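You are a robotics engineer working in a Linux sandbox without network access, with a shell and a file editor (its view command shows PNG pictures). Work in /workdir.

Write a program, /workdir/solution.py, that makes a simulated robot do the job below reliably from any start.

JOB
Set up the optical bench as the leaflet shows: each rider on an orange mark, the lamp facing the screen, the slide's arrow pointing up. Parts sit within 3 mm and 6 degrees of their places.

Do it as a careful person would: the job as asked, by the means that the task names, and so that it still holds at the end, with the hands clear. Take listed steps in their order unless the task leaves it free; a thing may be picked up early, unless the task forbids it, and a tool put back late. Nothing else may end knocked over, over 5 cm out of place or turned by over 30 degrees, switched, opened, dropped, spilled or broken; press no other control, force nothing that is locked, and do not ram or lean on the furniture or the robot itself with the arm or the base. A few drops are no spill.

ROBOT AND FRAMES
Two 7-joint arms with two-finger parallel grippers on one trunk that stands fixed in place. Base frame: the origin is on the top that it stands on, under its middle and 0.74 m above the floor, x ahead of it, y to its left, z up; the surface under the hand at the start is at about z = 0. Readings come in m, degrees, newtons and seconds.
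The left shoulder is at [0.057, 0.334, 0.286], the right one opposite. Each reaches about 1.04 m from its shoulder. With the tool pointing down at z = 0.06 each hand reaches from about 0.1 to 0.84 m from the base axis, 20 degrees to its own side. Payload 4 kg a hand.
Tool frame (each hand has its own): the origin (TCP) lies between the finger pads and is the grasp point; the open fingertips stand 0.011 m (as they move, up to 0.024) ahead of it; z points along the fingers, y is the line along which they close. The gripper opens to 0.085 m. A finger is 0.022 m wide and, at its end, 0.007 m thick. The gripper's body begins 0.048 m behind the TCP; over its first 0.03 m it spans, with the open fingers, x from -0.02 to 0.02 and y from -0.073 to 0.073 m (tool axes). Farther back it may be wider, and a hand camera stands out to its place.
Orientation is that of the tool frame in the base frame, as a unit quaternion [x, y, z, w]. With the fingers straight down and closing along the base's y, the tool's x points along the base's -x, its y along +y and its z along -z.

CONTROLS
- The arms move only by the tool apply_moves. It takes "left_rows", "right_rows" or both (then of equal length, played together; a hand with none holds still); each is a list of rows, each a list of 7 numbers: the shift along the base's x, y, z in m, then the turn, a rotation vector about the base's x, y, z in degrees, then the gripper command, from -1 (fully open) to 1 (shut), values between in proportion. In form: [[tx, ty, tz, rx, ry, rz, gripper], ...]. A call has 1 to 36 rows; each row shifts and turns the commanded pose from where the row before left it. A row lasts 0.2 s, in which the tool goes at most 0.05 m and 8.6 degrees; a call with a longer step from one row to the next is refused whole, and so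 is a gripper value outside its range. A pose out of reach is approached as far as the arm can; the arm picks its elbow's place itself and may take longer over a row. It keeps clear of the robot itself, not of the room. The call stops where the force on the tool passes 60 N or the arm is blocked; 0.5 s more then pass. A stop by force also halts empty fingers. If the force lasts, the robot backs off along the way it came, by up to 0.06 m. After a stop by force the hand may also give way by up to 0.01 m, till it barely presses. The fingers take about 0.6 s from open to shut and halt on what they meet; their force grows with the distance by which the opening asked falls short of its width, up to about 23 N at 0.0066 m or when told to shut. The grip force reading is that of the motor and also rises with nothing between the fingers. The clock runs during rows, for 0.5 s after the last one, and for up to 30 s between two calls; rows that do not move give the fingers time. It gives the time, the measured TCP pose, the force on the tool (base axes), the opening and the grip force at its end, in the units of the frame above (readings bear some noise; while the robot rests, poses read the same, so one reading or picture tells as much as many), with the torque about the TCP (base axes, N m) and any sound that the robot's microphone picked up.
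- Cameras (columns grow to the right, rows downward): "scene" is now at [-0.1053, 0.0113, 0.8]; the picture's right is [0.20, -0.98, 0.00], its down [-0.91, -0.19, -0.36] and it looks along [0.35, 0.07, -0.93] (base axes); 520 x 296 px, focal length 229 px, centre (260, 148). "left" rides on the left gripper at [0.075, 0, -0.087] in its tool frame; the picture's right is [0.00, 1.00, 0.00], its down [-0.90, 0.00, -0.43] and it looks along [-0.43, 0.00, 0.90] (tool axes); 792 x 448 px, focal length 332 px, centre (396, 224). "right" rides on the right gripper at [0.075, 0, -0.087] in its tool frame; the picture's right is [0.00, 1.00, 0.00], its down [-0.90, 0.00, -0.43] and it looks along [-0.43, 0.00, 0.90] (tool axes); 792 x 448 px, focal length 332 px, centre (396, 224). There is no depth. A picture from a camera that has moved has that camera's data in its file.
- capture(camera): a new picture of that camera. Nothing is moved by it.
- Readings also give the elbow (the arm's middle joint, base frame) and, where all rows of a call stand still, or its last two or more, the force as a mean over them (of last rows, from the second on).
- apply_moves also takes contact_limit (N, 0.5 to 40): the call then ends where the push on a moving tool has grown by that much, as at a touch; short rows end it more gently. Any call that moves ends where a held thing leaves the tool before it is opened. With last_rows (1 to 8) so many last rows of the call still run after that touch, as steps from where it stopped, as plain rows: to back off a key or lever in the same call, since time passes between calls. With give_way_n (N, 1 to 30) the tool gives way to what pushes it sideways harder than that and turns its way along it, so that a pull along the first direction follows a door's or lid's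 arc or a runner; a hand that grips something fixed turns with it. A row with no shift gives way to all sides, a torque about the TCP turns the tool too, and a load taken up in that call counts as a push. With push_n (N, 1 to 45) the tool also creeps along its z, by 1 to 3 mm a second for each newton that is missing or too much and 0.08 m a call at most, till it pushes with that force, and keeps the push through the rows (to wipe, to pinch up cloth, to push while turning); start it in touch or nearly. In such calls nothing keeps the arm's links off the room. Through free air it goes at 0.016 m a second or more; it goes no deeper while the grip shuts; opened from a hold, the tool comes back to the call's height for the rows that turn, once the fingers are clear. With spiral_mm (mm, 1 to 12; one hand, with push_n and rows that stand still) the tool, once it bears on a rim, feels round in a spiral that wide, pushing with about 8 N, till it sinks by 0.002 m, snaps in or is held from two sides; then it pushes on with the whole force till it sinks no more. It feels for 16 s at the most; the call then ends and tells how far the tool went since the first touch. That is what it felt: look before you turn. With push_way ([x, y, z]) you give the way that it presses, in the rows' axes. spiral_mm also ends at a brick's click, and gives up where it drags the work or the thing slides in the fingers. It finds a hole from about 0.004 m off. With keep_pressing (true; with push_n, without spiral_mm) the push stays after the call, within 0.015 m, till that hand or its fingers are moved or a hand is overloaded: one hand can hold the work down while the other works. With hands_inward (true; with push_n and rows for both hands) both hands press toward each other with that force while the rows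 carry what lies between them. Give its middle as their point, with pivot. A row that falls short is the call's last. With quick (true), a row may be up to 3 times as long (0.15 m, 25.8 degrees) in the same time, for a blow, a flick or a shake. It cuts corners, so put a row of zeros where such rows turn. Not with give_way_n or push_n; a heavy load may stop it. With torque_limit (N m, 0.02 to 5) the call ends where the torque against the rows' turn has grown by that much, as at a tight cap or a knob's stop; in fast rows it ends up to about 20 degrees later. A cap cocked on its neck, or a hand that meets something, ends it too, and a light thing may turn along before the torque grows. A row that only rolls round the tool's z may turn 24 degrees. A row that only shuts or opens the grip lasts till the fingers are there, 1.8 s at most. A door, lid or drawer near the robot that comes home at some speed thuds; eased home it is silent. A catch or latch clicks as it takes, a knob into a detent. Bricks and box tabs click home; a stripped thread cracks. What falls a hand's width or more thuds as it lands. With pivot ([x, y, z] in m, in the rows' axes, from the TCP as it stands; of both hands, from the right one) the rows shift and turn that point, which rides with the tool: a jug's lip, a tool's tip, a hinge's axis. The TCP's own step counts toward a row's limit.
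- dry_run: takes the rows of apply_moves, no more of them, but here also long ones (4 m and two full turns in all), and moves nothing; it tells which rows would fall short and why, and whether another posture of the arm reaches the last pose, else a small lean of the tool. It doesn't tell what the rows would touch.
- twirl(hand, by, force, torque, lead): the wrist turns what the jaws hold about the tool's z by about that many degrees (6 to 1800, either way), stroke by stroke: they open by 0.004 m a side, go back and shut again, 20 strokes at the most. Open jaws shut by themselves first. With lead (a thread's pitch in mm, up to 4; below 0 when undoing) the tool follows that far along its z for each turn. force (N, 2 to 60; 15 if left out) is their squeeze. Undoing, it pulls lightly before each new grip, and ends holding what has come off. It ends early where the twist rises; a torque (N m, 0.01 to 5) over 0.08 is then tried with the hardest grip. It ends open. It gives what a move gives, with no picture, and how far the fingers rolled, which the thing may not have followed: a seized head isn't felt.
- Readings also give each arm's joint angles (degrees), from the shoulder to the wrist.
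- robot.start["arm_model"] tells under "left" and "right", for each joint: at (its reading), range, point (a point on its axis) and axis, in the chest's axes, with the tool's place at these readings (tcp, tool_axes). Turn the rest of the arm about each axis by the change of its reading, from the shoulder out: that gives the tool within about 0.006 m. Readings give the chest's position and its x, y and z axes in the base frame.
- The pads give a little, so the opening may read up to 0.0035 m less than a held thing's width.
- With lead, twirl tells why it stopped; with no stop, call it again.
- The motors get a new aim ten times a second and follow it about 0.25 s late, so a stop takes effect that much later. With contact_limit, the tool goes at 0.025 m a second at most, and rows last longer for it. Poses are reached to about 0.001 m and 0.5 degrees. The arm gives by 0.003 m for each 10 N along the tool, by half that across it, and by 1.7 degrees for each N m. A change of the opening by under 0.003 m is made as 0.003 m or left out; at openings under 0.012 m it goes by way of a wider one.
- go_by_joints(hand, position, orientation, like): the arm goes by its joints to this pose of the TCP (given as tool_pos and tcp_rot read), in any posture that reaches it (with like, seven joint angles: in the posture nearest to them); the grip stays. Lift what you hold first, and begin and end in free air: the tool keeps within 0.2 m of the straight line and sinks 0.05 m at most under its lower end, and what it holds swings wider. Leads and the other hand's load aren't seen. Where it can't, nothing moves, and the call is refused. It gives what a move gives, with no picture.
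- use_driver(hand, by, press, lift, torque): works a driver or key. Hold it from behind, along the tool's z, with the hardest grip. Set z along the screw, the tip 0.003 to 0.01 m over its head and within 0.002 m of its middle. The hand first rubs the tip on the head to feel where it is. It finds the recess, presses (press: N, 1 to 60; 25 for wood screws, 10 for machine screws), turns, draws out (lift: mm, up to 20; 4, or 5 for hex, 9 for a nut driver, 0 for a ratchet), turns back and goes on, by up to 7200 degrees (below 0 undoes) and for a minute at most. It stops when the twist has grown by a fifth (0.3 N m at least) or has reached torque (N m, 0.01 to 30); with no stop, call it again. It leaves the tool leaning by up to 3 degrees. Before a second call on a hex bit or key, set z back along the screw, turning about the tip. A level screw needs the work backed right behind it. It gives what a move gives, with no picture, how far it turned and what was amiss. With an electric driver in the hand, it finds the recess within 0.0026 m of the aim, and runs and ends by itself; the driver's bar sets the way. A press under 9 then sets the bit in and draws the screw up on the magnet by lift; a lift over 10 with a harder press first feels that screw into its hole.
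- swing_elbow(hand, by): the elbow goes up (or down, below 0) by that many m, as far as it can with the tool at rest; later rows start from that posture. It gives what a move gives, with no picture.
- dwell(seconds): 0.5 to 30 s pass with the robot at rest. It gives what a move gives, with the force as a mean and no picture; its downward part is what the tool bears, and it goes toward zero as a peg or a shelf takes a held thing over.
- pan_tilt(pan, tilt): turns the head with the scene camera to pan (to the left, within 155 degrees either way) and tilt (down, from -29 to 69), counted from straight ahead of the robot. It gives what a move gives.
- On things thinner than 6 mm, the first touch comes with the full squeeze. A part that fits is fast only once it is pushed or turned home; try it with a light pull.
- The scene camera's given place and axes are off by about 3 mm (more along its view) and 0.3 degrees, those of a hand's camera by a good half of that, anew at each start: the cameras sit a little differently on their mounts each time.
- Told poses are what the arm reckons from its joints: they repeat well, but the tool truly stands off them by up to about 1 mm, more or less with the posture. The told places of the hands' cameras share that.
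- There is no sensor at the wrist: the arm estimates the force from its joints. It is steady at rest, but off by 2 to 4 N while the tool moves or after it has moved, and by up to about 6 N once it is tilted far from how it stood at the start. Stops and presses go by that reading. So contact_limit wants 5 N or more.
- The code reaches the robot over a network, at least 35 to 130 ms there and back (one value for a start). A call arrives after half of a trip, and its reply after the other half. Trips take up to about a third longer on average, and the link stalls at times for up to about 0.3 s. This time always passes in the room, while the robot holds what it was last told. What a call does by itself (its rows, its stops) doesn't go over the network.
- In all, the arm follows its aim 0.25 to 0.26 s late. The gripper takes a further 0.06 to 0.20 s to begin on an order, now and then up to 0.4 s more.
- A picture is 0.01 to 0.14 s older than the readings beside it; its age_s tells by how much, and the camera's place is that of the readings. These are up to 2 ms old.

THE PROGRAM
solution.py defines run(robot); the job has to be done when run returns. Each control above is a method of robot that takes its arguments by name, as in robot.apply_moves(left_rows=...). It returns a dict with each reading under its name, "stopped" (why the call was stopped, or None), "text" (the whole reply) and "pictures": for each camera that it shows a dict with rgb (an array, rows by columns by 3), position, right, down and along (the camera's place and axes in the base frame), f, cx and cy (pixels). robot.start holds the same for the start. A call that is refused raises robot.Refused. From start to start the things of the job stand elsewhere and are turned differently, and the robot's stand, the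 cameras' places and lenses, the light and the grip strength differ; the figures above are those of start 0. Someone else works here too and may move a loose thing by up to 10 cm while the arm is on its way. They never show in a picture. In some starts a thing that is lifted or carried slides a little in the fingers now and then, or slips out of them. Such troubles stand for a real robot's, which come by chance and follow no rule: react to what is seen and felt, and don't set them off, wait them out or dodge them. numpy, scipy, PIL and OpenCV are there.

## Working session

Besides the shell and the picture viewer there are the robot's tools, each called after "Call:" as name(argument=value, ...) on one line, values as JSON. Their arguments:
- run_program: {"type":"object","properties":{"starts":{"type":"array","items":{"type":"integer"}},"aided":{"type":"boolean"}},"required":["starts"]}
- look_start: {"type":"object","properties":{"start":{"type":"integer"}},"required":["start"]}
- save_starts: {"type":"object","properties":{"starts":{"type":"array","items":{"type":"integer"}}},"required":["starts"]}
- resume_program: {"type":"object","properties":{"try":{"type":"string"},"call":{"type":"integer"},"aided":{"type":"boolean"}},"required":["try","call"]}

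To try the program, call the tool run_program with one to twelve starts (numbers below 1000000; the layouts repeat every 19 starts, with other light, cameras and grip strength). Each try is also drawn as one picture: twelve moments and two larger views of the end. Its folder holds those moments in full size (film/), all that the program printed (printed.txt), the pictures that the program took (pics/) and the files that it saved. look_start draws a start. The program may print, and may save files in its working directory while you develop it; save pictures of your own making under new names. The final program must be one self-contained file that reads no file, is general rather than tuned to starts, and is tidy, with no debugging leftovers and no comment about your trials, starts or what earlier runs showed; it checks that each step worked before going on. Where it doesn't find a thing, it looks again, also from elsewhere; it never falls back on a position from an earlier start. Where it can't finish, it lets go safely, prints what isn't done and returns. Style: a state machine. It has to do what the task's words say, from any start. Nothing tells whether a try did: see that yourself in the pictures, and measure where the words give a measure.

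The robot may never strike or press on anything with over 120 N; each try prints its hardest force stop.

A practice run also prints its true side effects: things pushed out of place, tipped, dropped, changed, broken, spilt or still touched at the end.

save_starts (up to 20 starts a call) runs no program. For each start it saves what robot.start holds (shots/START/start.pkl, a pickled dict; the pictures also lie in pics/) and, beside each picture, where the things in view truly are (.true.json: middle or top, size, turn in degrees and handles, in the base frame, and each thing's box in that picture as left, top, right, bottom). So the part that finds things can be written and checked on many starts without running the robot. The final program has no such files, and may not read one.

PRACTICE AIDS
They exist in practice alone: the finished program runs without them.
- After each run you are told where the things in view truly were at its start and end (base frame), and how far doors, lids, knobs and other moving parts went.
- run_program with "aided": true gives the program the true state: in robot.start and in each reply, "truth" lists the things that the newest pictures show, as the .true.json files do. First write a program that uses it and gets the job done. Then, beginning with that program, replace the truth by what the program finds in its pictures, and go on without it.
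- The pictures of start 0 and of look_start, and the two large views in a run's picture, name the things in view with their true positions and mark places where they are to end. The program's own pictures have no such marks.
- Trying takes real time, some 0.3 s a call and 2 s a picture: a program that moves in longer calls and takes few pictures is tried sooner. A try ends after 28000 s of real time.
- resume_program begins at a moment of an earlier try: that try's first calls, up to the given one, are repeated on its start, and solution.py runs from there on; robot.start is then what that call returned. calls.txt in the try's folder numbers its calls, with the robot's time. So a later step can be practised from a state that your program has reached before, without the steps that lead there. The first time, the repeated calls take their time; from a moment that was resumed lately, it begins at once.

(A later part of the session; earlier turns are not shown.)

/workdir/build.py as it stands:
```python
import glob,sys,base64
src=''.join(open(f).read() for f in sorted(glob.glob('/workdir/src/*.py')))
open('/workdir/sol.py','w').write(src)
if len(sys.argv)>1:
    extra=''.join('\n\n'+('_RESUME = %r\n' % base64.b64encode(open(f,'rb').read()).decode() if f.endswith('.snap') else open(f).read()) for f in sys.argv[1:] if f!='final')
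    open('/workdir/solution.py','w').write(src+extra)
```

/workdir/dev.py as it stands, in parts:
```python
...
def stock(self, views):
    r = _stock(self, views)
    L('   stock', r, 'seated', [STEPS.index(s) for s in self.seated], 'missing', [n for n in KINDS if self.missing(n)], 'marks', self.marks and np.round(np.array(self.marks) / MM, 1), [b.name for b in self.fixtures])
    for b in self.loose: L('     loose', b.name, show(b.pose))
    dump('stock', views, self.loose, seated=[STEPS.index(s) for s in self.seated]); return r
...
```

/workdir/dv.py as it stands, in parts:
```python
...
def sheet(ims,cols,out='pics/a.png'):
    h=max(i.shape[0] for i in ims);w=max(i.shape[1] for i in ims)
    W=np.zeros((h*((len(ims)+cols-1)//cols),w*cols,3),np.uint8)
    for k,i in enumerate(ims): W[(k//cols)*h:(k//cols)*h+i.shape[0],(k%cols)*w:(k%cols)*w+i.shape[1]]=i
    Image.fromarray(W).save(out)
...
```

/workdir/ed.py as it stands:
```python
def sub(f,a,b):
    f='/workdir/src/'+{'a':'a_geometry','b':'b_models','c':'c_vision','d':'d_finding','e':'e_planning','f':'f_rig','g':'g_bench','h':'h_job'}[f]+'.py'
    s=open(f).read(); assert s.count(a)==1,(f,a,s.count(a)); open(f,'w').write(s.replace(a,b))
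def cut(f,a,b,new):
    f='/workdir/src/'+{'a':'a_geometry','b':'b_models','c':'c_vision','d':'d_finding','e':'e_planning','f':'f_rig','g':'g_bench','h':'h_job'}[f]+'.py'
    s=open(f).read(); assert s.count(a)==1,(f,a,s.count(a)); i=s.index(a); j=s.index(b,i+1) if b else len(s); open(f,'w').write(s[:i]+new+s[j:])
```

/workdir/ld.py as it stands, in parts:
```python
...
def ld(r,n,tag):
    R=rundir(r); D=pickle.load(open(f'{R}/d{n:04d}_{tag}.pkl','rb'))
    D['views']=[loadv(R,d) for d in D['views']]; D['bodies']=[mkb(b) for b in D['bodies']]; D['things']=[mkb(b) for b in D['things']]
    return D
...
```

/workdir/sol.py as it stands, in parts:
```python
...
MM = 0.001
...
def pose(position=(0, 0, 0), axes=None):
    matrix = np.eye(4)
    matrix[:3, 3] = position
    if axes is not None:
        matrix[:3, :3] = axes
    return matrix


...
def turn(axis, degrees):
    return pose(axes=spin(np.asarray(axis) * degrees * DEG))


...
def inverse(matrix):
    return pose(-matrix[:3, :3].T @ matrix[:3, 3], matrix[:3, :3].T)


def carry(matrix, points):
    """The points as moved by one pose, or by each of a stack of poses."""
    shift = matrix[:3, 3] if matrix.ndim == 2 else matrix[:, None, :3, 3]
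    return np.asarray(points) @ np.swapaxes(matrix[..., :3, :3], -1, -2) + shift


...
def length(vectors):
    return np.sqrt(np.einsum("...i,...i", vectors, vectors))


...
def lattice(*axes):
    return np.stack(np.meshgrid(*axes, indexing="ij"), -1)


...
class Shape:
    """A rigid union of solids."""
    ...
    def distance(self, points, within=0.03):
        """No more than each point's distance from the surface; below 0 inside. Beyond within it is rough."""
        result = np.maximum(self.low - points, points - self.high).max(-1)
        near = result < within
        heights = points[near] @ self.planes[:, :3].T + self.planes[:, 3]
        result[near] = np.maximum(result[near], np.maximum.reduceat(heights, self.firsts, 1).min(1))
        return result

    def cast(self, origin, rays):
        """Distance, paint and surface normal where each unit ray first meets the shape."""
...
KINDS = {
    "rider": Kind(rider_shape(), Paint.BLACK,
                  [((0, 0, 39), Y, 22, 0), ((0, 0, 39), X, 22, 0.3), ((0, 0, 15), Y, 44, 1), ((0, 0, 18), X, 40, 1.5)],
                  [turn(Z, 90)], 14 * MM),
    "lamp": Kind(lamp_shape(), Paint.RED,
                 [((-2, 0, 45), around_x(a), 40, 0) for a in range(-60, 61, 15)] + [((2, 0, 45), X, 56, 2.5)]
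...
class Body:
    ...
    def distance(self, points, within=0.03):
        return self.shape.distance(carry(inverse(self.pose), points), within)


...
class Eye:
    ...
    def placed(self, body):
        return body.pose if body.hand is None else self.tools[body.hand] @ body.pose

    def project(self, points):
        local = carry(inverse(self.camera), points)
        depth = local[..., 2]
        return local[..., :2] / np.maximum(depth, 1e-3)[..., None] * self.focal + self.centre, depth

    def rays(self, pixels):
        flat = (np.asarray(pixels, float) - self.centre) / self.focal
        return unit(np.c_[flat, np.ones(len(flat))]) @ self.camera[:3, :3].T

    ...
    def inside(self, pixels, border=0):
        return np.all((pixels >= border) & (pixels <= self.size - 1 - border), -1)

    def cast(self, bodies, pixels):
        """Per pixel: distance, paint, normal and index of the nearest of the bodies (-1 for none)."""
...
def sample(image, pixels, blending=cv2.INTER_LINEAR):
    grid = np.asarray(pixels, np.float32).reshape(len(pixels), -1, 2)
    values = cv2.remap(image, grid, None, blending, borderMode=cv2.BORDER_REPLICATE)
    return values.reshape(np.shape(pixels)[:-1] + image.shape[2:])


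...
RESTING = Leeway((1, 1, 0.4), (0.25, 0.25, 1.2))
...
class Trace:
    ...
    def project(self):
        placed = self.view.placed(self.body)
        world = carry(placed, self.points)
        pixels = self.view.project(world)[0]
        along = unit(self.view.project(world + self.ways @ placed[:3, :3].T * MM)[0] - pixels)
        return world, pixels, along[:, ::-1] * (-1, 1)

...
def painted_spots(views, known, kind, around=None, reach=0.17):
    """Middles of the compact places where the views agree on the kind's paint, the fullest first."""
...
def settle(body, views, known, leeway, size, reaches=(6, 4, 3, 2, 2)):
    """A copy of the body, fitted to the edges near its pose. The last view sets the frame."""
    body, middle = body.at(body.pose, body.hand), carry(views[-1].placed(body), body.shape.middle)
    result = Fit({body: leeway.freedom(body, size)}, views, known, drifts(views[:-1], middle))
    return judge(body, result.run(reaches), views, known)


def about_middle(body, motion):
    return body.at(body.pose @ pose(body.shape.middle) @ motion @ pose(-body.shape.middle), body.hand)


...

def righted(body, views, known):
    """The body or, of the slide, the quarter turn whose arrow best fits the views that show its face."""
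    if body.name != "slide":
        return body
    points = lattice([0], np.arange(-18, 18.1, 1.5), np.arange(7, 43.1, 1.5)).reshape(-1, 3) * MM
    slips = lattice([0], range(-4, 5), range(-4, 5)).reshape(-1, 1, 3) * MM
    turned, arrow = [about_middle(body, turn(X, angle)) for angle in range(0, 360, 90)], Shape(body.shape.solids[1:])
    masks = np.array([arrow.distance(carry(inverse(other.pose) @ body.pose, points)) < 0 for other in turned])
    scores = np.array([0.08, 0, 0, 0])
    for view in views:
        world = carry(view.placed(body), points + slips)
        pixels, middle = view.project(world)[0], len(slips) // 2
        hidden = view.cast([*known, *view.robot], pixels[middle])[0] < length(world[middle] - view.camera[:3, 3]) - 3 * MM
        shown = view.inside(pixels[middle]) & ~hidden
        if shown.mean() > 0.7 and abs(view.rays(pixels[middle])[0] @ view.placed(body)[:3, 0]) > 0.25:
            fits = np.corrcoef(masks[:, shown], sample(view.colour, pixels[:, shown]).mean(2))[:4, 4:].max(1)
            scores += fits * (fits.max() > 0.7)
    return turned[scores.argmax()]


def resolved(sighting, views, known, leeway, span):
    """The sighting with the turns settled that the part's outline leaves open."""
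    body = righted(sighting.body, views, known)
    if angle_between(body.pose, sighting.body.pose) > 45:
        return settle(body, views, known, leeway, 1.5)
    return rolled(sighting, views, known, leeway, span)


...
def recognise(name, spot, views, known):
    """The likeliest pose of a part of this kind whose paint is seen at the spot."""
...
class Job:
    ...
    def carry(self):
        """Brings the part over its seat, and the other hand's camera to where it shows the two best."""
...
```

Call:
run_program(starts=[1,4,17,0], aided=true)

```text
start 1: the program ran to its end; ended at 1246 s after 483 calls; force stops 0; side effects: none; picture: runs/021_start1/film.png
truly, at the start (base frame, m): optical rail middle [0.266, 0.083, 0.021], turned -138.0 degrees; rider middle [0.225, 0.42, 0.047], turned -92.0 degrees; rider middle [0.222, 0.33, 0.047], turned -92.0 degrees; rider middle [0.31, 0.418, 0.047], turned -92.0 degrees; rider middle [0.307, 0.328, 0.047], turned -92.0 degrees; ray lamp middle [0.25, -0.029, 0.014], turned 146.0 degrees; slide frame middle [0.487, -0.393, 0.039], turned -79.0 degrees; mounted lens middle [0.297, -0.413, 0.015], turned -89.0 degrees; screen clip middle [0.308, -0.24, 0.032], turned -90.0 degrees; arrow slide middle [0.4, 0.428, 0.047], turned -92.0 degrees; white screen middle [0.397, 0.325, 0.057], turned -92.0 degrees; optics leaflet middle [0.618, -0.005, 0.133], turned -91.0 degrees; optics board middle [0.368, -0.285, 0.011], turned -90.0 degrees; rider board middle [0.308, 0.373, 0.017], turned -92.0 degrees
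truly, at the end (base frame, m): optical rail middle [0.266, 0.083, 0.021], turned -138.0 degrees; rider middle [0.14, -0.031, 0.051], turned 42.0 degrees; rider middle [0.338, 0.148, 0.051], turned -138.0 degrees; rider middle [0.393, 0.197, 0.051], turned -138.0 degrees; rider middle [0.252, 0.07, 0.051], turned -138.0 degrees; ray lamp middle [0.392, 0.196, 0.097], turned -138.0 degrees; slide frame middle [0.338, 0.148, 0.091], turned 42.0 degrees; mounted lens middle [0.252, 0.07, 0.101], turned -138.0 degrees; screen clip middle [0.14, -0.031, 0.08], turned -138.0 degrees; arrow slide middle [0.339, 0.148, 0.121], turned -48.0 degrees; white screen middle [0.141, -0.031, 0.125], turned 132.0 degrees; rider board middle [0.309, 0.373, 0.017], turned -92.0 degrees
the slide has slipped out
the screen has slipped out
the bench is set up

start 4: the program ran to its end; ended at 1411 s after 449 calls; force stops 0; side effects: none; picture: runs/021_start4/film.png
truly, at the start (base frame, m): optical rail middle [0.298, 0.054, 0.021], turned -127.0 degrees; rider middle [0.206, 0.411, 0.047], turned -81.0 degrees; rider middle [0.221, 0.323, 0.047], turned -81.0 degrees; rider middle [0.29, 0.425, 0.047], turned -81.0 degrees; rider middle [0.305, 0.336, 0.047], turned -81.0 degrees; ray lamp middle [0.459, -0.334, 0.05], turned -7.0 degrees; slide frame middle [0.308, -0.33, 0.043], turned -90.0 degrees; mounted lens middle [0.438, -0.24, 0.053], turned -90.0 degrees; screen clip middle [0.308, -0.24, 0.032], turned -90.0 degrees; arrow slide middle [0.377, 0.452, 0.047], turned -81.0 degrees; white screen middle [0.393, 0.351, 0.057], turned -81.0 degrees; optics leaflet middle [0.602, 0.124, 0.133], turned -90.0 degrees; rider board middle [0.297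, 0.381, 0.017], turned -81.0 degrees; optics board middle [0.368, -0.285, 0.011], turned -90.0 degrees; orange t-shirt middle [0.338, 0.657, 0.026], its own corners (two of the hem, then the upper outer ends) [[0.283, 0.634, 0.006], [0.309, 0.681, 0.002], [0.347, 0.623, 0.001], [0.337, 0.803, 0.007]], the middle of its top edge [0.378, 0.695, 0.002], 20% lying open
truly, at the end (base frame, m): optical rail middle [0.298, 0.054, 0.021], turned -127.0 degrees; rider middle [0.195, -0.082, 0.051], turned 52.0 degrees; rider middle [0.401, 0.189, 0.051], turned -127.0 degrees; rider middle [0.286, 0.038, 0.051], turned -127.0 degrees; rider middle [0.356, 0.13, 0.051], turned -127.0 degrees; ray lamp middle [0.4, 0.187, 0.097], turned -127.0 degrees; slide frame middle [0.356, 0.13, 0.091], turned -127.0 degrees; mounted lens middle [0.286, 0.038, 0.101], turned -128.0 degrees; screen clip middle [0.195, -0.082, 0.08], turned -129.0 degrees; arrow slide middle [0.365, 0.559, 0.023], turned 175.0 degrees; white screen middle [0.194, -0.083, 0.125], turned 141.0 degrees; rider board middle [0.298, 0.38, 0.017], turned -81.0 degrees
the slide has slipped out
the screen has slipped out
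hand_over: the slide isn't seen in the fingers
hand_over: the slide isn't seen in the fingers
not done: slide at mark 2

start 17: the program ran to its end; ended at 1199 s after 455 calls; force stops 0; side effects: none; picture: runs/021_start17/film.png
truly, at the start (base frame, m): optical rail middle [0.279, 0.124, 0.021], turned -18.0 degrees; rider middle [0.22, 0.494, 0.047], turned -90.0 degrees; rider middle [0.22, 0.404, 0.047], turned -90.0 degrees; rider middle [0.305, 0.494, 0.047], turned -90.0 degrees; rider middle [0.305, 0.404, 0.047], turned -90.0 degrees; ray lamp middle [0.442, -0.218, 0.049], turned -95.0 degrees; slide frame middle [0.312, -0.206, 0.043], turned -95.0 degrees; mounted lens middle [0.45, -0.128, 0.053], turned -95.0 degrees; screen clip middle [0.441, -0.277, 0.028], turned 88.0 degrees; arrow slide middle [0.395, 0.507, 0.047], turned -90.0 degrees; white screen middle [0.395, 0.404, 0.057], turned -90.0 degrees; rider board middle [0.305, 0.449, 0.017], turned -90.0 degrees; optics board middle [0.376, -0.167, 0.011], turned -95.0 degrees; orange t-shirt middle [0.338, 0.757, 0.026], its own corners (two of the hem, then the upper outer ends) [[0.283, 0.734, 0.006], [0.309, 0.781, 0.002], [0.347, 0.723, 0.001], [0.337, 0.903, 0.007]], the middle of its top edge [0.378, 0.795, 0.002], 20% lying open; optics leaflet middle [0.619, 0.23, 0.133], turned -93.0 degrees
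truly, at the end (base frame, m): optical rail middle [0.279, 0.124, 0.021], turned -18.0 degrees; rider middle [0.299, 0.118, 0.051], turned 162.0 degrees; rider middle [0.441, 0.07, 0.051], turned 161.0 degrees; rider middle [0.189, 0.155, 0.051], turned 161.0 degrees; rider middle [0.118, 0.178, 0.051], turned -19.0 degrees; ray lamp middle [0.12, 0.178, 0.097], turned -19.0 degrees; slide frame middle [0.189, 0.155, 0.091], turned -19.0 degrees; mounted lens middle [0.299, 0.118, 0.101], turned -18.0 degrees; screen clip middle [0.441, 0.07, 0.08], turned 162.0 degrees; arrow slide middle [0.189, 0.155, 0.121], turned 71.0 degrees; white screen middle [0.441, 0.07, 0.125], turned -108.0 degrees; rider board middle [0.305, 0.449, 0.017], turned -90.0 degrees
the slide has slipped out
the screen has slipped out
the bench is set up

start 0: the program ran to its end; ended at 1390 s after 486 calls; force stops 0; side effects: none; picture: runs/021_start0/film.png
truly, at the start (base frame, m): optical rail middle [0.365, 0.002, 0.021], turned -79.0 degrees; rider middle [0.198, 0.41, 0.047], turned -92.0 degrees; rider middle [0.195, 0.32, 0.047], turned -92.0 degrees; rider middle [0.283, 0.407, 0.047], turned -92.0 degrees; rider middle [0.28, 0.317, 0.047], turned -92.0 degrees; ray lamp middle [0.397, -0.382, 0.049], turned -92.0 degrees; slide frame middle [0.267, -0.377, 0.043], turned -92.0 degrees; mounted lens middle [0.175, -0.382, 0.021], turned -161.0 degrees; screen clip middle [0.27, -0.287, 0.032], turned -92.0 degrees; arrow slide middle [0.374, 0.417, 0.047], turned -92.0 degrees; white screen middle [0.37, 0.314, 0.057], turned -92.0 degrees; optics leaflet middle [0.567, 0.032, 0.133], turned -91.0 degrees; rider board middle [0.282, 0.362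, 0.017], turned -92.0 degrees; optics board middle [0.329, -0.333, 0.011], turned -92.0 degrees
truly, at the end (base frame, m): optical rail middle [0.365, 0.002, 0.021], turned -79.0 degrees; rider middle [0.399, -0.165, 0.051], turned 102.0 degrees; rider middle [0.37, -0.017, 0.051], turned -79.0 degrees; rider middle [0.347, 0.096, 0.051], turned -79.0 degrees; rider middle [0.332, 0.168, 0.051], turned -79.0 degrees; ray lamp middle [0.332, 0.166, 0.097], turned -79.0 degrees; slide frame middle [0.347, 0.096, 0.091], turned -78.0 degrees; mounted lens middle [0.37, -0.017, 0.101], turned 101.0 degrees; screen clip middle [0.399, -0.165, 0.08], turned -79.0 degrees; arrow slide middle [0.347, 0.096, 0.121], turned -168.0 degrees; white screen middle [0.4, -0.165, 0.125], turned -169.0 degrees; rider board middle [0.282, 0.362, 0.017], turned -92.0 degrees; orange t-shirt middle [0.288, 0.607, 0.026], its own corners (two of the hem, then the upper outer ends) [[0.233, 0.584, 0.006], [0.258, 0.631, 0.002], [0.297, 0.573, 0.001], [0.286, 0.753, 0.007]], the middle of its top edge [0.327, 0.645, 0.002], 20% lying open; optics board middle [0.329, -0.333, 0.011], turned -92.0 degrees
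grasp: the fingers didn't meet the rider as expected
the slide has slipped out
the slide has slipped out
the screen has slipped out
the bench is set up
```

```bash
cd /workdir; cat > fl.sh <<'E'
#!/bin/sh
grep -v "TRIM\|RELEASE\|RECOVER\|SEARCH" | sed -e 's/ at mark /@/; s/stopped in row/row/; s/; the commanded pose.*F / F /; s/marks \[.*//' | cut -c1-${1:-165}
E
chmod +x fl.sh; awk '/DROP slide/{f=1} f' runs/021_start4/log.txt | grep -v " stack " | ./fl.sh | head -90; echo; grep -B9 -A12 SETBACK runs/021_start0/log.txt | ./fl.sh
```

```text
  691    DROP slide 0.6175303803726956
  706    width 0.0
  706 CARRY slide@2 call 294
  706 SURVEY slide@2 call 294
  766    stock True seated [0, 1, 2, 3, 4, 5, 6, 7] missing [] 
  766      loose screen p=[394.9 351.1  21.3] r=[  -0.1    0.4 -170.8]
  766      loose slide p=[372.  547.3  -0.4] r=[ -0.   -2.3 -40.4]
  766 CHOOSE  call 310
  828    visit left w 3 open 23 lean 0 cost 0.3 margin 3.0 p=[394.5 350.9  89.7] r=[179.6  -0.1  99.2] 
  828 APPROACH screen@4 call 310
  844    follow [313] screen None sup 0.98 match 0.12 shown 121 moved [-1.2 -1.1  0. ] 0.2 [screen err [-0.5 -1.1 -0.7] yaw 0.0 tilt 0.2/0]
  846    follow [313, 315] screen None sup 0.99 match 0.09 shown 242 moved [ 0.3 -0.1 -0. ] 0.1 [screen err [-0.1 -1.2 -0.7] yaw 0.1 tilt 0.1/0]
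  846 GRASP screen@4 call 315
  850    DROP screen 0.6488747814240067
  860    width 0.0
  860 CARRY screen@4 call 325
  860 SURVEY screen@4 call 325
  927    stock True seated [0, 1, 2, 3, 4, 5, 6, 7] missing [] 
  927      loose screen p=[397.8 334.2  36.4] r=[175.   78.2   3.9]
  927      loose slide p=[429.4 166.3  25. ] r=[-90.   -0.1 141.7]
  927 CHOOSE  call 341
 1052    visit left w 80 open 85 lean 33 cost 0.6 margin 3.0 p=[362.9 328.8  38.2] r=[178.8  33.3   8.2] 
 1052 APPROACH screen@4 call 341
 1072    follow [343] screen None sup 0.98 match 0.83 shown 122 moved [-1.5  0.2  0.5] 0.7 [screen err [-0.5  1.1 -1.3] yaw -2.3 tilt 101.9/102]
 1075    follow [343, 345] screen None sup 0.90 match 0.70 shown 244 moved [-3.9 -0.  -0.1] 1.6 [screen err [-4.4  1.  -1.4] yaw -1.7 tilt 103.5/102]
 1075 GRASP screen@4 call 345
 1088    follow [351] screen left sup 0.73 match 0.04 shown 102 moved [-0.7 -0.  -0.9] 0.0 [screen err [-3.1  0.9  0.6] yaw 0.8 tilt 103.3/101]
 1088    width 79.9
 1088 CARRY screen@4 call 351
 1106    visit left w 80 open 85 lean 45 cost 1.2 margin 3.0 p=[200.1 -74.3 127.9] r=[ 180.   -45.  -127.3] obs
 1106 ALIGN screen@4 call 354
 1108    follow [355, 356] screen left sup 0.75 match -0.39 shown 208 moved [-0.   0.1  0.2] 0.2 [screen err [ 0.7  2.1 -3.9] yaw -0.1 tilt 0.1/178]
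 1116    follow [359, 360] screen left sup 0.81 match -0.24 shown 207 moved [-1.4  0.   1.8] 0.4 [screen err [ 0.1  2.2 -4.8] yaw -0.3 tilt 0.5/178]
 1121    follow [362, 363] screen left sup 0.81 match -0.23 shown 208 moved [-0.6  0.   0.8] 0.2 [screen err [ 0.2  2.2 -5.3] yaw 0.3 tilt 0.2/178]
 1121 INSERT screen@4 call 363
 1133    follow [366, 367] screen left sup 0.77 match -0.16 shown 124 moved [-0.5  0.   0.3] 0.4 [screen err [ 0.2  2.2 -5.1] yaw 0.2 tilt 0.4/178]
 1142 CHECK screen@4 call 370
 1143 CHOOSE  call 372
 1267 SURVEY screen@4 call 372
 1350    stock True seated [0, 1, 2, 3, 4, 5, 6, 7, 9] missing [] 
 1350      loose slide p=[254.3 -67.1  49.4] r=[-180.     0.   142.6]
 1350 CHOOSE  call 389
 1372    visit right w 3 open 11 lean 15 cost 2.2 margin 1.5 p=[256.2 -64.6  50.4] r=[-180.   -15.  -127.5] 
 1372 APPROACH slide@2 call 389
 1392    follow [393] slide None sup 0.82 match 0.02 shown 99 moved [-2.7  0.9 -0. ] 0.5 [slide err [-113.4 -625.2    1.4] yaw 58.1 tilt 179.8/90]
 1392 CHOOSE  call 393
 1416    visit right w 3 open 11 lean 15 cost 1.8 margin 1.5 p=[253.5 -63.6  50.4] r=[-179.8  -15.  -127. ] 
 1416 APPROACH slide@2 call 393
 1427    follow [394] slide None sup 0.65 match 0.02 shown 82 moved [1.7 2.2 0. ] 0.5 [slide err [-111.7 -623.     1.4] yaw 57.6 tilt 179.9/90]
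 1427 CHOOSE  call 394
 1442    visit left w 3 open 11 lean 0 cost 1.9 margin 3.0 p=[253.3 -64.   49.6] r=[-179.9   -0.  -127.4] 
 1442 APPROACH slide@2 call 394
 1461    follow [400] slide None sup 0.77 match 0.22 shown 89 moved [32.  40.5  5.3] 2.7 [slide err [ -79.7 -582.5    6.7] yaw 58.0 tilt 177.4/90]
 1461 CHOOSE  call 400
 1465    visit left w 3 open 23 lean 3 cost 0.7 margin 3.0 p=[278.2 -35.3  61.2] r=[ 177.5   -0.4 -127. ] 
 1465 APPROACH slide@2 call 400
 1469    follow [403] slide None sup 0.83 match 0.09 shown 90 moved [ 0.4 -0.6 -0. ] 0.6 [slide err [ -79.2 -583.1    6.7] yaw 57.4 tilt 177.4/90]
 1471    follow [403, 405] slide None sup 0.77 match 0.16 shown 183 moved [-0.1 -0.2 -0. ] 0.4 [slide err [ -79.3 -583.3    6.7] yaw 57.1 tilt 177.2/90]
 1471 GRASP slide@2 call 405
 1484    follow [411] slide left sup 0.47 match -0.04 shown 30 moved [ 0.1 -0.1  0. ] 0.0 [slide err [ -79.4 -583.3  107.3] yaw 57.0 tilt 177.2/90]
 1484    width 0.0
 1484 CARRY slide@2 call 411
 1484 HAND_OVER slide@2 call 411
 1497    follow [416, 417] slide left sup 0.38 match 0.00 shown 155 moved [0.7 0.2 0.1] 0.1 [slide err [  -6.  -557.5  296. ] yaw -84.9 tilt 97.3/90]
 1497    SETBACK the slide isn't seen in the fingers
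 1499 CARRY slide@2 call 418
 1503 HAND_OVER slide@2 call 419
 1510    follow [421, 422] slide left sup 0.39 match 0.00 shown 170 moved [12.6  1.   2.1] 1.3 [slide err [  -5.1 -558.   283.9] yaw -85.1 tilt 96.2/90]
 1510    SETBACK the slide isn't seen in the fingers
 1511 CARRY slide@2 call 423
 1511 SET_DOWN slide@2 call 423
 1543 SURVEY slide@2 call 431
 1638    stock True seated [0, 1, 2, 3, 4, 5, 6, 7, 9] missing [] 
 1638      loose slide p=[357.9 531.3   2.1] r=[ 98.5  89.5 177.8]
 1638 CHOOSE  call 449
 1638 FINISH screen@4 call 449
 1638 END {'go_by_joints': 538.097902059555, 'go_by_joints#': 128, 'capture': 98.31905102729797, 'capture#': 149, 'apply_moves': 408.16143560409546, 'apply_moves#': 

  361 CHECK rider@3 call 104
  362    stack [105, 106] rel p=[-0.3  0.3 -0.2] r=[-0.1 -0.1 -0.2] doubt 0.27 rail s0.68/0.90 rider s0.91/0.85 [rail err [0.  1.4 0.2] yaw 0.5 tilt 0.0/0] [rider er
  362 CHOOSE  call 106
  363    visit left w 22 open 42 lean 30 cost 0.5 margin 3.0 p=[204.5 409.9  69.7] r=[179.7  30.   -2.4] obs
  363 APPROACH rider@4 call 106
  372    follow [112] rider None sup 0.61 match 0.56 shown 110 moved [-1.9 -1.9 -5.1] 5.6 [rider err [-1.6 -1.9 -6.9] yaw 2.4 tilt 5.0/0]
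  374    follow [112, 114] rider None sup 0.64 match 0.59 shown 223 moved [-0.4  0.1  0.9] 0.2 [rider err [-1.9 -1.9 -6. ] yaw 2.2 tilt 5.0/0]
  374 GRASP rider@4 call 114
  380    SETBACK the fingers didn't meet the rider as expected
  383 SURVEY rider@4 call 121
  449    stock True seated [0, 1, 2] missing [] 
  449      loose lamp p=[ 398.  -380.6   26.4] r=[  0.8  -0.4 -91.4]
  449      loose frame p=[ 267.  -376.3   26.9] r=[ 0.  -0.2 88.1]
  449      loose lens p=[ 182.2 -404.    11.8] r=[  69.3    0.  -161.3]
  449      loose clip p=[ 269.8 -286.7   27.9] r=[-0.4  0.2 88.4]
  449      loose screen p=[370.7 313.9  21.6] r=[ 0.  -0.3 -2. ]
  449      loose rider p=[198.6 408.3  20.2] r=[-0.2 -0.3 88. ]
  449      loose slide p=[374.6 416.7  21.6] r=[ 1.5 -0.2 -1.8]
  449 CHOOSE  call 138
```

```bash
cd /workdir; cat t37.py; cat > t42.py <<'E'
from ld import *
# t42.py run n x y z half : crops of all stock views round a point
D=ld(sys.argv[1],int(sys.argv[2]),'stock'); P=np.array(list(map(float,sys.argv[3:6])))*MM; half=float(sys.argv[6])*MM
print([(t['name'],t['centre'],t['tilt']) for t in D['truth'] if 'slide' in t['name']])
ims=[]
for v in D['views']:
    px,d=v.project(P)
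    if not v.inside(px,5): continue
    h=half*v.focal/d; size=400; s=size/(2*h)
    M=np.array([[s,0,-(px[0]-h)*s],[0,s,-(px[1]-h)*s]])
    im=cv2.warpAffine(np.clip(255*(np.clip(v.colour,0,255)/255.)**0.7,0,255).astype(np.uint8),M,(size,size),flags=cv2.INTER_CUBIC)
    cv2.putText(im,str(v.n),(4,16),0,0.5,(255,255,0)); ims.append(im)
sheet(ims[:8],4)
E
ls runs/021_start4/*stock.pkl; python t42.py 021_start4 309 365 559 23 90; cp pics/a.png pics/b.png; python sh.py 021_start0 114:f; python - <<'E'
from PIL import Image
a,b=Image.open('/workdir/pics/a.png'),Image.open('/workdir/pics/b.png')
c=Image.new('RGB',(max(a.width,b.width),a.height+b.height)); c.paste(b,(0,0)); c.paste(a,(0,b.height)); c.save('/workdir/pics/a.png')
E
```

```text
from sh import *
ims=[]
for a in sys.argv[1:]:
    r,n=a.split(':'); D=ld(r,int(n),'follow'); ims+=[crop(v,D['bodies'][1:],300,wireit=False) for v in D['views']]
sheet(ims,5)
runs/021_start4/d0015_stock.pkl
runs/021_start4/d0309_stock.pkl
runs/021_start4/d0340_stock.pkl
runs/021_start4/d0388_stock.pkl
runs/021_start4/d0448_stock.pkl
[('slide frame', [0.356, 0.13, 0.091], 0), ('arrow slide', [0.365, 0.559, 0.023], 90)]
```

View /workdir/pics/a.png

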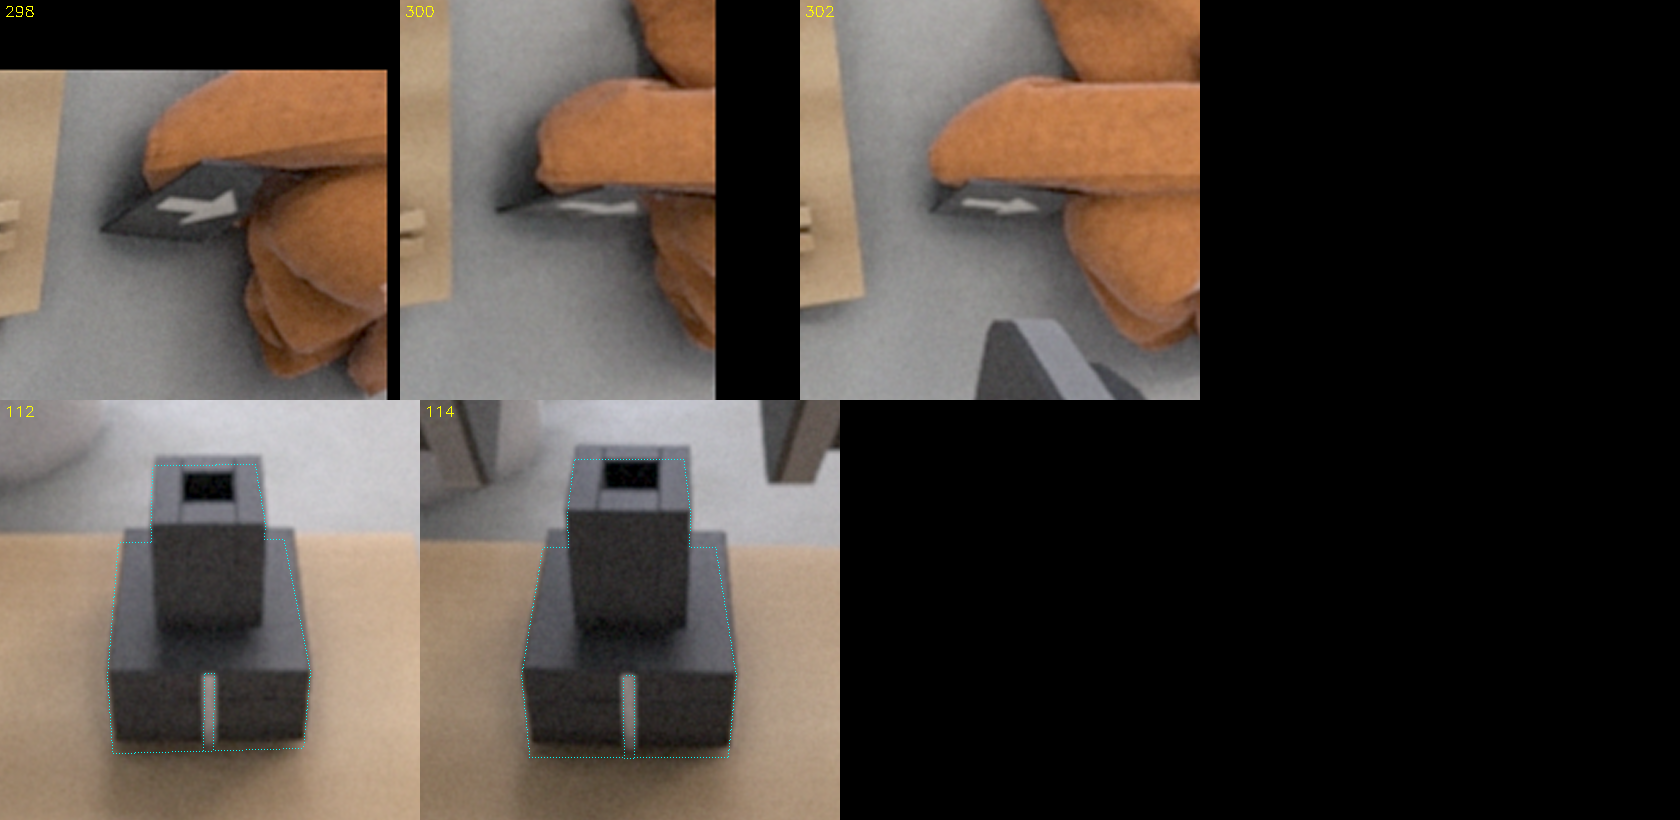

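```bash
cd /workdir; cat dv.py | head -30; cat > t43.py <<'E'
from ld import *
import itertools
def cands(R,n,name,nocloth=False):
    D=ld(R,n,'stock'); views=D['views']
    known=[t for t in D['things'] if not (t.name==name and any(np.allclose(t.pose,b.pose) for b in D['bodies']))]
    if nocloth: known=[t for t in known if not (t.name in('clutter','cloth') and t.shape.high[2]<0.1)]
    print(R,n,'true',[t['centre'] for t in D['truth'] if t['name'].endswith(name)])
    for spot in itertools.islice(painted_spots(views,known,KINDS[name]),8):
        s=recognise(name,spot,views,known)
        print('  ',np.round(spot*1000),np.round(s.body.middle*1000),'merit %.2f sup %.2f match %.2f shown %d unrest %.1f'%(s.merit,s.support,s.match,s.shown,s.unrest*1000))
if __name__=='__main__':
    for n in (309,340,388):
        cands('021_start4',n,'slide'); 
    cands('021_start4',340,'slide',True)
E
python build.py dev.py; time python t43.py; cat runs/0{17,19,20,21}*/log.txt | grep "follow.*slide None" | awk '{for(i=1;i<=NF;i++){if($i=="sup")s=$(i+1); if($i=="match")m=$(i+1)}; printf "%s/%s ",s,m}'
```

```text
import pickle,json,numpy as np,cv2
from sol import *
from PIL import Image
np.set_printoptions(precision=2,suppress=True,linewidth=170)
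def toolpose(r,h): return pose(r[h+'_tool_pos'],Rotation.from_quat(r[h+'_tcp_rot']).as_matrix())
def campose(p): return pose(p['position'],Rotation.from_matrix(np.array([p['right'],p['down'],p['along']]).T).as_matrix())
def mkview(p,r,hand=None,bal=None):
    tools={h:toolpose(r,h) for h in('left','right')}
    if hand is None: hand=min(tools,key=lambda h:length(tools[h][:3,3]-p['position']))
    v=View(p,campose(p),hand,tools,{h:r[h+'_width'] for h in tools},np.ones(3) if bal is None else bal); v.rgb=p['rgb']; return v
_a=np.radians(25.46)
MOUNT=pose((0.075,0,-0.087),np.array([[0,1,0],[-np.cos(_a),0,-np.sin(_a)],[-np.sin(_a),0,np.cos(_a)]]).T)
DOWN=turn(Y,180)
def load(f,bal=None,other=None,w=0.085,wo=0.085):
    d=pickle.load(open(f+'.pkl','rb')); p=d['pic']; C=campose(p)
    tools={'own':C@inverse(MOUNT),'other':pose((0,0,9)) if other is None else other}
    v=View(p,C,'own',tools,{'own':w,'other':wo},np.ones(3) if bal is None else bal); v.rgb=p['rgb']; v.truth=d['truth']; return v
def overlay(view,traces,size=400,box=None,pad=12,dots=True):
    ts=[t for t in traces if t.view is view]
    px=np.vstack([t.project()[1] for t in ts]) if ts else np.array([[0,0],view.size])
    if box is None:
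        c=(px.min(0)+px.max(0))/2; h=(px.max(0)-px.min(0)).max()/2+pad; box=(c[0]-h,c[1]-h,2*h)
    s=size/box[2]
    M=np.array([[s,0,-box[0]*s],[0,s,-box[1]*s]])
    img=np.clip(255*(np.clip(view.colour,0,255)/255.)**0.65,0,255).astype(np.uint8)
    im=cv2.warpAffine(img,M,(size,size),flags=cv2.INTER_CUBIC)
    if dots:
      for t in ts:
        ok=t.agrees
        for p,o in zip(t.project()[1],ok):
021_start4 309 true [[0.365, 0.559, 0.023]]
   [371. 540.  15.] [371. 548.  25.] merit 0.60 sup 0.49 match 0.22 shown 361 unrest 0.0
   [434. 612.  21.] [431. 618.  26.] merit 0.47 sup 0.41 match 0.12 shown 300 unrest 0.0
   [421. 145.  23.] [415. 148.  25.] merit 0.52 sup 0.48 match 0.07 shown 253 unrest 0.0
   [339.  39.  11.] [332.  41.  25.] merit 0.43 sup 0.48 match -0.08 shown 309 unrest 0.0
   [430. 601.  31.] [431. 620.  23.] merit 0.50 sup 0.46 match 0.09 shown 305 unrest 0.2
   [412. 138.  34.] [408. 138.  25.] merit 0.52 sup 0.48 match 0.07 shown 261 unrest 0.0
   [407. 139.  55.] [408. 145.  48.] merit 0.52 sup 0.49 match 0.07 shown 273 unrest 0.2
   [258. -67.  14.] [258. -62.  24.] merit 0.50 sup 0.51 match -0.03 shown 314 unrest 0.0
021_start4 340 true [[0.365, 0.559, 0.023]]
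   [371. 538.  16.] [368. 547.  25.] merit 0.55 sup 0.48 match 0.14 shown 364 unrest 0.0
   [434. 616.  22.] [425. 620.  17.] merit 0.51 sup 0.47 match 0.17 shown 146 unrest 1.3
   [424. 148.  21.] [414. 146.  25.] merit 0.58 sup 0.55 match 0.06 shown 245 unrest 0.0
   [344.  45.  11.] [340.  51.  25.] merit 0.47 sup 0.52 match -0.10 shown 359 unrest 0.0
   [259. -66.  14.] [252. -69.  25.] merit 0.43 sup 0.41 match 0.03 shown 314 unrest 0.0
   [430. 606.  29.] [433. 624.  22.] merit 0.52 sup 0.47 match 0.14 shown 340 unrest 0.7
   [391. 108.  16.] [395. 122.  25.] merit 0.64 sup 0.64 match 0.00 shown 267 unrest 0.0
   [377. 288.  13.] [386. 287.  25.] merit 0.30 sup 0.32 match -0.04 shown 364 unrest 0.0
021_start4 388 true [[0.365, 0.559, 0.023]]
   [372. 540.  15.] [368. 556.  25.] merit 0.55 sup 0.52 match 0.06 shown 274 unrest 0.0
   [433. 614.  21.] [431. 610.  21.] merit 0.53 sup 0.43 match 0.19 shown 281 unrest 0.0
   [423. 147.  22.] [415. 147.  25.] merit 0.46 sup 0.42 match 0.07 shown 243 unrest 0.0
   [344.  44.  11.] [328.  35.  25.] merit 0.41 sup 0.43 match -0.04 shown 289 unrest 0.0
   [430. 603.  29.] [431. 619.  27.] merit 0.53 sup 0.49 match 0.08 shown 305 unrest 0.0
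   [258. -67.  15.] [254. -67.  20.] merit 0.47 sup 0.53 match 0.09 shown 297 unrest 3.2
   [413. 139.  33.] [415. 147.  25.] merit 0.48 sup 0.44 match 0.09 shown 269 unrest 0.0
   [428. 419.  21.] [425. 423.  21.] merit 0.35 sup 0.48 match -0.17 shown 204 unrest 1.2
021_start4 340 true [[0.365, 0.559, 0.023]]
   [369. 552.  28.] [368. 551.  23.] merit 0.62 sup 0.51 match 0.48 shown 387 unrest 3.9
   [382. 573.  21.] [382. 552.  21.] merit 0.56 sup 0.48 match 0.29 shown 354 unrest 1.9
   [367. 545.  33.] [371. 546.  24.] merit 0.62 sup 0.41 match 0.42 shown 367 unrest 0.0
   [424. 148.  21.] [414. 146.  25.] merit 0.58 sup 0.55 match 0.06 shown 245 unrest 0.0
   [401. 589.  20.] [400. 589.  22.] merit 0.66 sup 0.50 match 0.31 shown 352 unrest 0.0
   [436. 636.  19.] [432. 630.  24.] merit 0.55 sup 0.48 match 0.13 shown 213 unrest 0.0
   [344.  45.  11.] [340.  51.  25.] merit 0.47 sup 0.52 match -0.10 shown 359 unrest 0.0
   [399. 561.  52.] [372. 545.  28.] merit 0.65 sup 0.48 match 0.36 shown 359 unrest 0.2
0.89/0.13 0.91/0.12 0.96/0.14 0.92/0.13 0.81/0.13 0.85/0.13 0.86/0.14 0.90/0.08 0.95/0.15 0.95/0.13 0.94/0.20 0.92/0.18 0.73/0.25 0.68/0.23 0.90/0.16 0.86/0.15 0.98/1.59 0.96/1.59 0.93/0.26 0.92/0.26 0.70/0.16 0.83/0.24 0.81/0.19 0.79/0.30 0.62/0.17 0.78/0.14 0.84/0.14 0.80/0.13 0.93/0.14 0.93/0.15 0.93/0.23 0.98/0.24 0.95/0.14 0.95/0.12 0.93/0.25 0.93/0.18 0.95/0.26 0.96/0.26 0.81/0.26 0.92/0.28 0.85/0.21 0.78/0.23 0.96/1.17 0.96/1.10 0.90/-0.35 0.87/-0.50 0.92/0.14 0.90/0.13 0.99/1.63 0.97/1.60 0.93/0.28 0.93/0.28 0.97/0.12 0.98/0.12 0.94/0.22 0.96/0.17 0.82/0.02 0.65/0.02 0.77/0.22 0.83/0.09 0.77/0.16 
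real	0m49.175s
user	1m0.513s
sys	0m1.435s
```

```bash
cd /workdir; python - <<'E'
from ed import *
cut('d','def righted(body','def resolved(','''def arrow_fits(slide, views, known):
    """The slide at each of its quarter turns, and how well its arrow then fits the views that show its face."""
    points = lattice([0], np.arange(-18, 18.1, 1.5), np.arange(7, 43.1, 1.5)).reshape(-1, 3) * MM
    slips = lattice([0], range(-4, 5), range(-4, 5)).reshape(-1, 1, 3) * MM
    turned, arrow = [about_middle(slide, turn(X, angle)) for angle in range(0, 360, 90)], Shape(slide.shape.solids[1:])
    masks = np.array([arrow.distance(carry(inverse(other.pose) @ slide.pose, points)) < 0 for other in turned])
    scores = np.zeros(4)
    for view in views:
        world = carry(view.placed(slide), points + slips)
        pixels, middle = view.project(world)[0], len(slips) // 2
        hidden = view.cast([*known, *view.robot], pixels[middle])[0] < length(world[middle] - view.camera[:3, 3]) - 3 * MM
        shown = view.inside(pixels[middle]) & ~hidden
        if shown.mean() > 0.7 and abs(view.rays(pixels[middle])[0] @ view.placed(slide)[:3, 0]) > 0.25:
            fits = np.corrcoef(masks[:, shown], sample(view.colour, pixels[:, shown]).mean(2))[:4, 4:].max(1)
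            scores += fits * (fits.max() > 0.7)
    return turned, scores


def righted(body, views, known):
    """The body or, of the slide, the quarter turn that its arrow shows."""
    if body.name != "slide":
        return body
    turned, scores = arrow_fits(body, views, known)
    return turned[np.argmax(scores + (0.08, 0, 0, 0))]


''')
E
python build.py dev.py; cat > t44.py <<'E'
from ld import *
from multiprocessing import Pool
def one(f):
    R='/'.join(f.split('/')[:-1]); n=int(f.split('/')[-1][1:5])
    D=ld(R,n,'stock'); out=[]
    for b in D['bodies']:
        if b.name!='slide': continue
        known=[t for t in D['things'] if t.name!='slide']
        views=D['views']; spot=b.middle
        views = [v for v in views if v.inside(v.project(spot)[0], 10) and v.cast(v.robot, v.project([spot])[0])[3][0] < 0]
        views = sorted(views, key=lambda v: -length(v.camera[:3, 3] - spot))[-4:]
        s=settle(b,views,known,RESTING,1)
        out.append('%s:%d m%.2f a%.1f z%d'%(R.split('/')[-1].replace('_start','/'),n,s.merit,arrow_fits(b,views,known)[1].max(),b.middle[2]*1000))
    return out
if __name__=='__main__':
    F=sorted(glob.glob('/workdir/runs/01[79]*/d*stock.pkl')+glob.glob('/workdir/runs/02*/d*stock.pkl'))
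    print(' | '.join(sum(Pool(4).map(one,F),[])))
E
nproc; time python t44.py
```

```text
2
017/1:15 m1.03 a1.7 z47 | 017/1:170 m1.03 a1.7 z47 | 017/1:262 m1.02 a1.7 z47 | 017/3:15 m1.12 a1.8 z46 | 017/4:15 m1.14 a1.7 z46 | 017/4:151 m1.13 a0.9 z46 | 017/5:15 m1.08 a0.9 z46 | 017/8:15 m1.16 a1.7 z47 | 017/9:16 m1.09 a1.8 z47 | 019/10:15 m1.13 a1.8 z46 | 019/10:95 m1.12 a1.8 z46 | 019/10:279 m1.07 a1.8 z46 | 019/10:344 m1.10 a1.8 z46 | 019/11:15 m1.33 a1.8 z45 | 019/11:136 m1.33 a1.8 z46 | 019/11:300 m1.35 a1.8 z45 | 019/11:365 m1.38 a1.9 z0 | 019/12:15 m1.03 a0.0 z47 | 019/12:264 m1.02 a0.9 z47 | 019/12:325 m1.14 a1.7 z47 | 019/12:356 m0.89 a1.6 z47 | 019/12:383 m1.04 a0.9 z46 | 019/13:16 m1.13 a1.8 z45 | 019/13:269 m1.14 a1.8 z46 | 019/13:331 m1.10 a1.8 z46 | 020/14:16 m1.07 a1.8 z46 | 020/14:49 m1.11 a1.8 z47 | 020/14:236 m1.08 a1.8 z47 | 020/14:301 m1.10 a1.8 z47 | 020/14:332 m1.18 a1.8 z46 | 020/15:15 m1.12 a1.8 z46 | 020/15:37 m1.04 a1.7 z46 | 020/15:68 m1.07 a1.7 z46 | 020/15:264 m1.05 a1.8 z47 | 020/15:329 m1.11 a1.8 z46 | 020/16:15 m1.11 a1.8 z46 | 020/16:46 m1.18 a1.8 z46 | 020/16:237 m1.15 a2.7 z46 | 020/16:303 m1.17 a1.9 z46 | 020/17:16 m0.98 a1.8 z46 | 020/17:49 m1.02 a1.8 z46 | 020/17:73 m1.05 a1.8 z47 | 020/17:268 m1.01 a1.8 z47 | 020/17:328 m1.03 a1.8 z46 | 021/0:15 m1.06 a0.0 z46 | 021/0:137 m1.05 a0.9 z46 | 021/0:328 m1.42 a2.8 z1 | 021/0:357 m1.47 a2.8 z1 | 021/1:15 m1.12 a1.7 z47 | 021/1:324 m1.42 a1.9 z0 | 021/17:16 m1.09 a1.8 z46 | 021/17:314 m1.10 a0.9 z22 | 021/4:15 m1.16 a1.7 z46 | 021/4:309 m0.58 a0.0 z24 | 021/4:340 m0.61 a0.0 z25 | 021/4:388 m0.57 a0.0 z24 | 021/4:448 m0.68 a0.0 z2
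real	0m35.298s
user	1m5.459s
sys	0m1.325s
```

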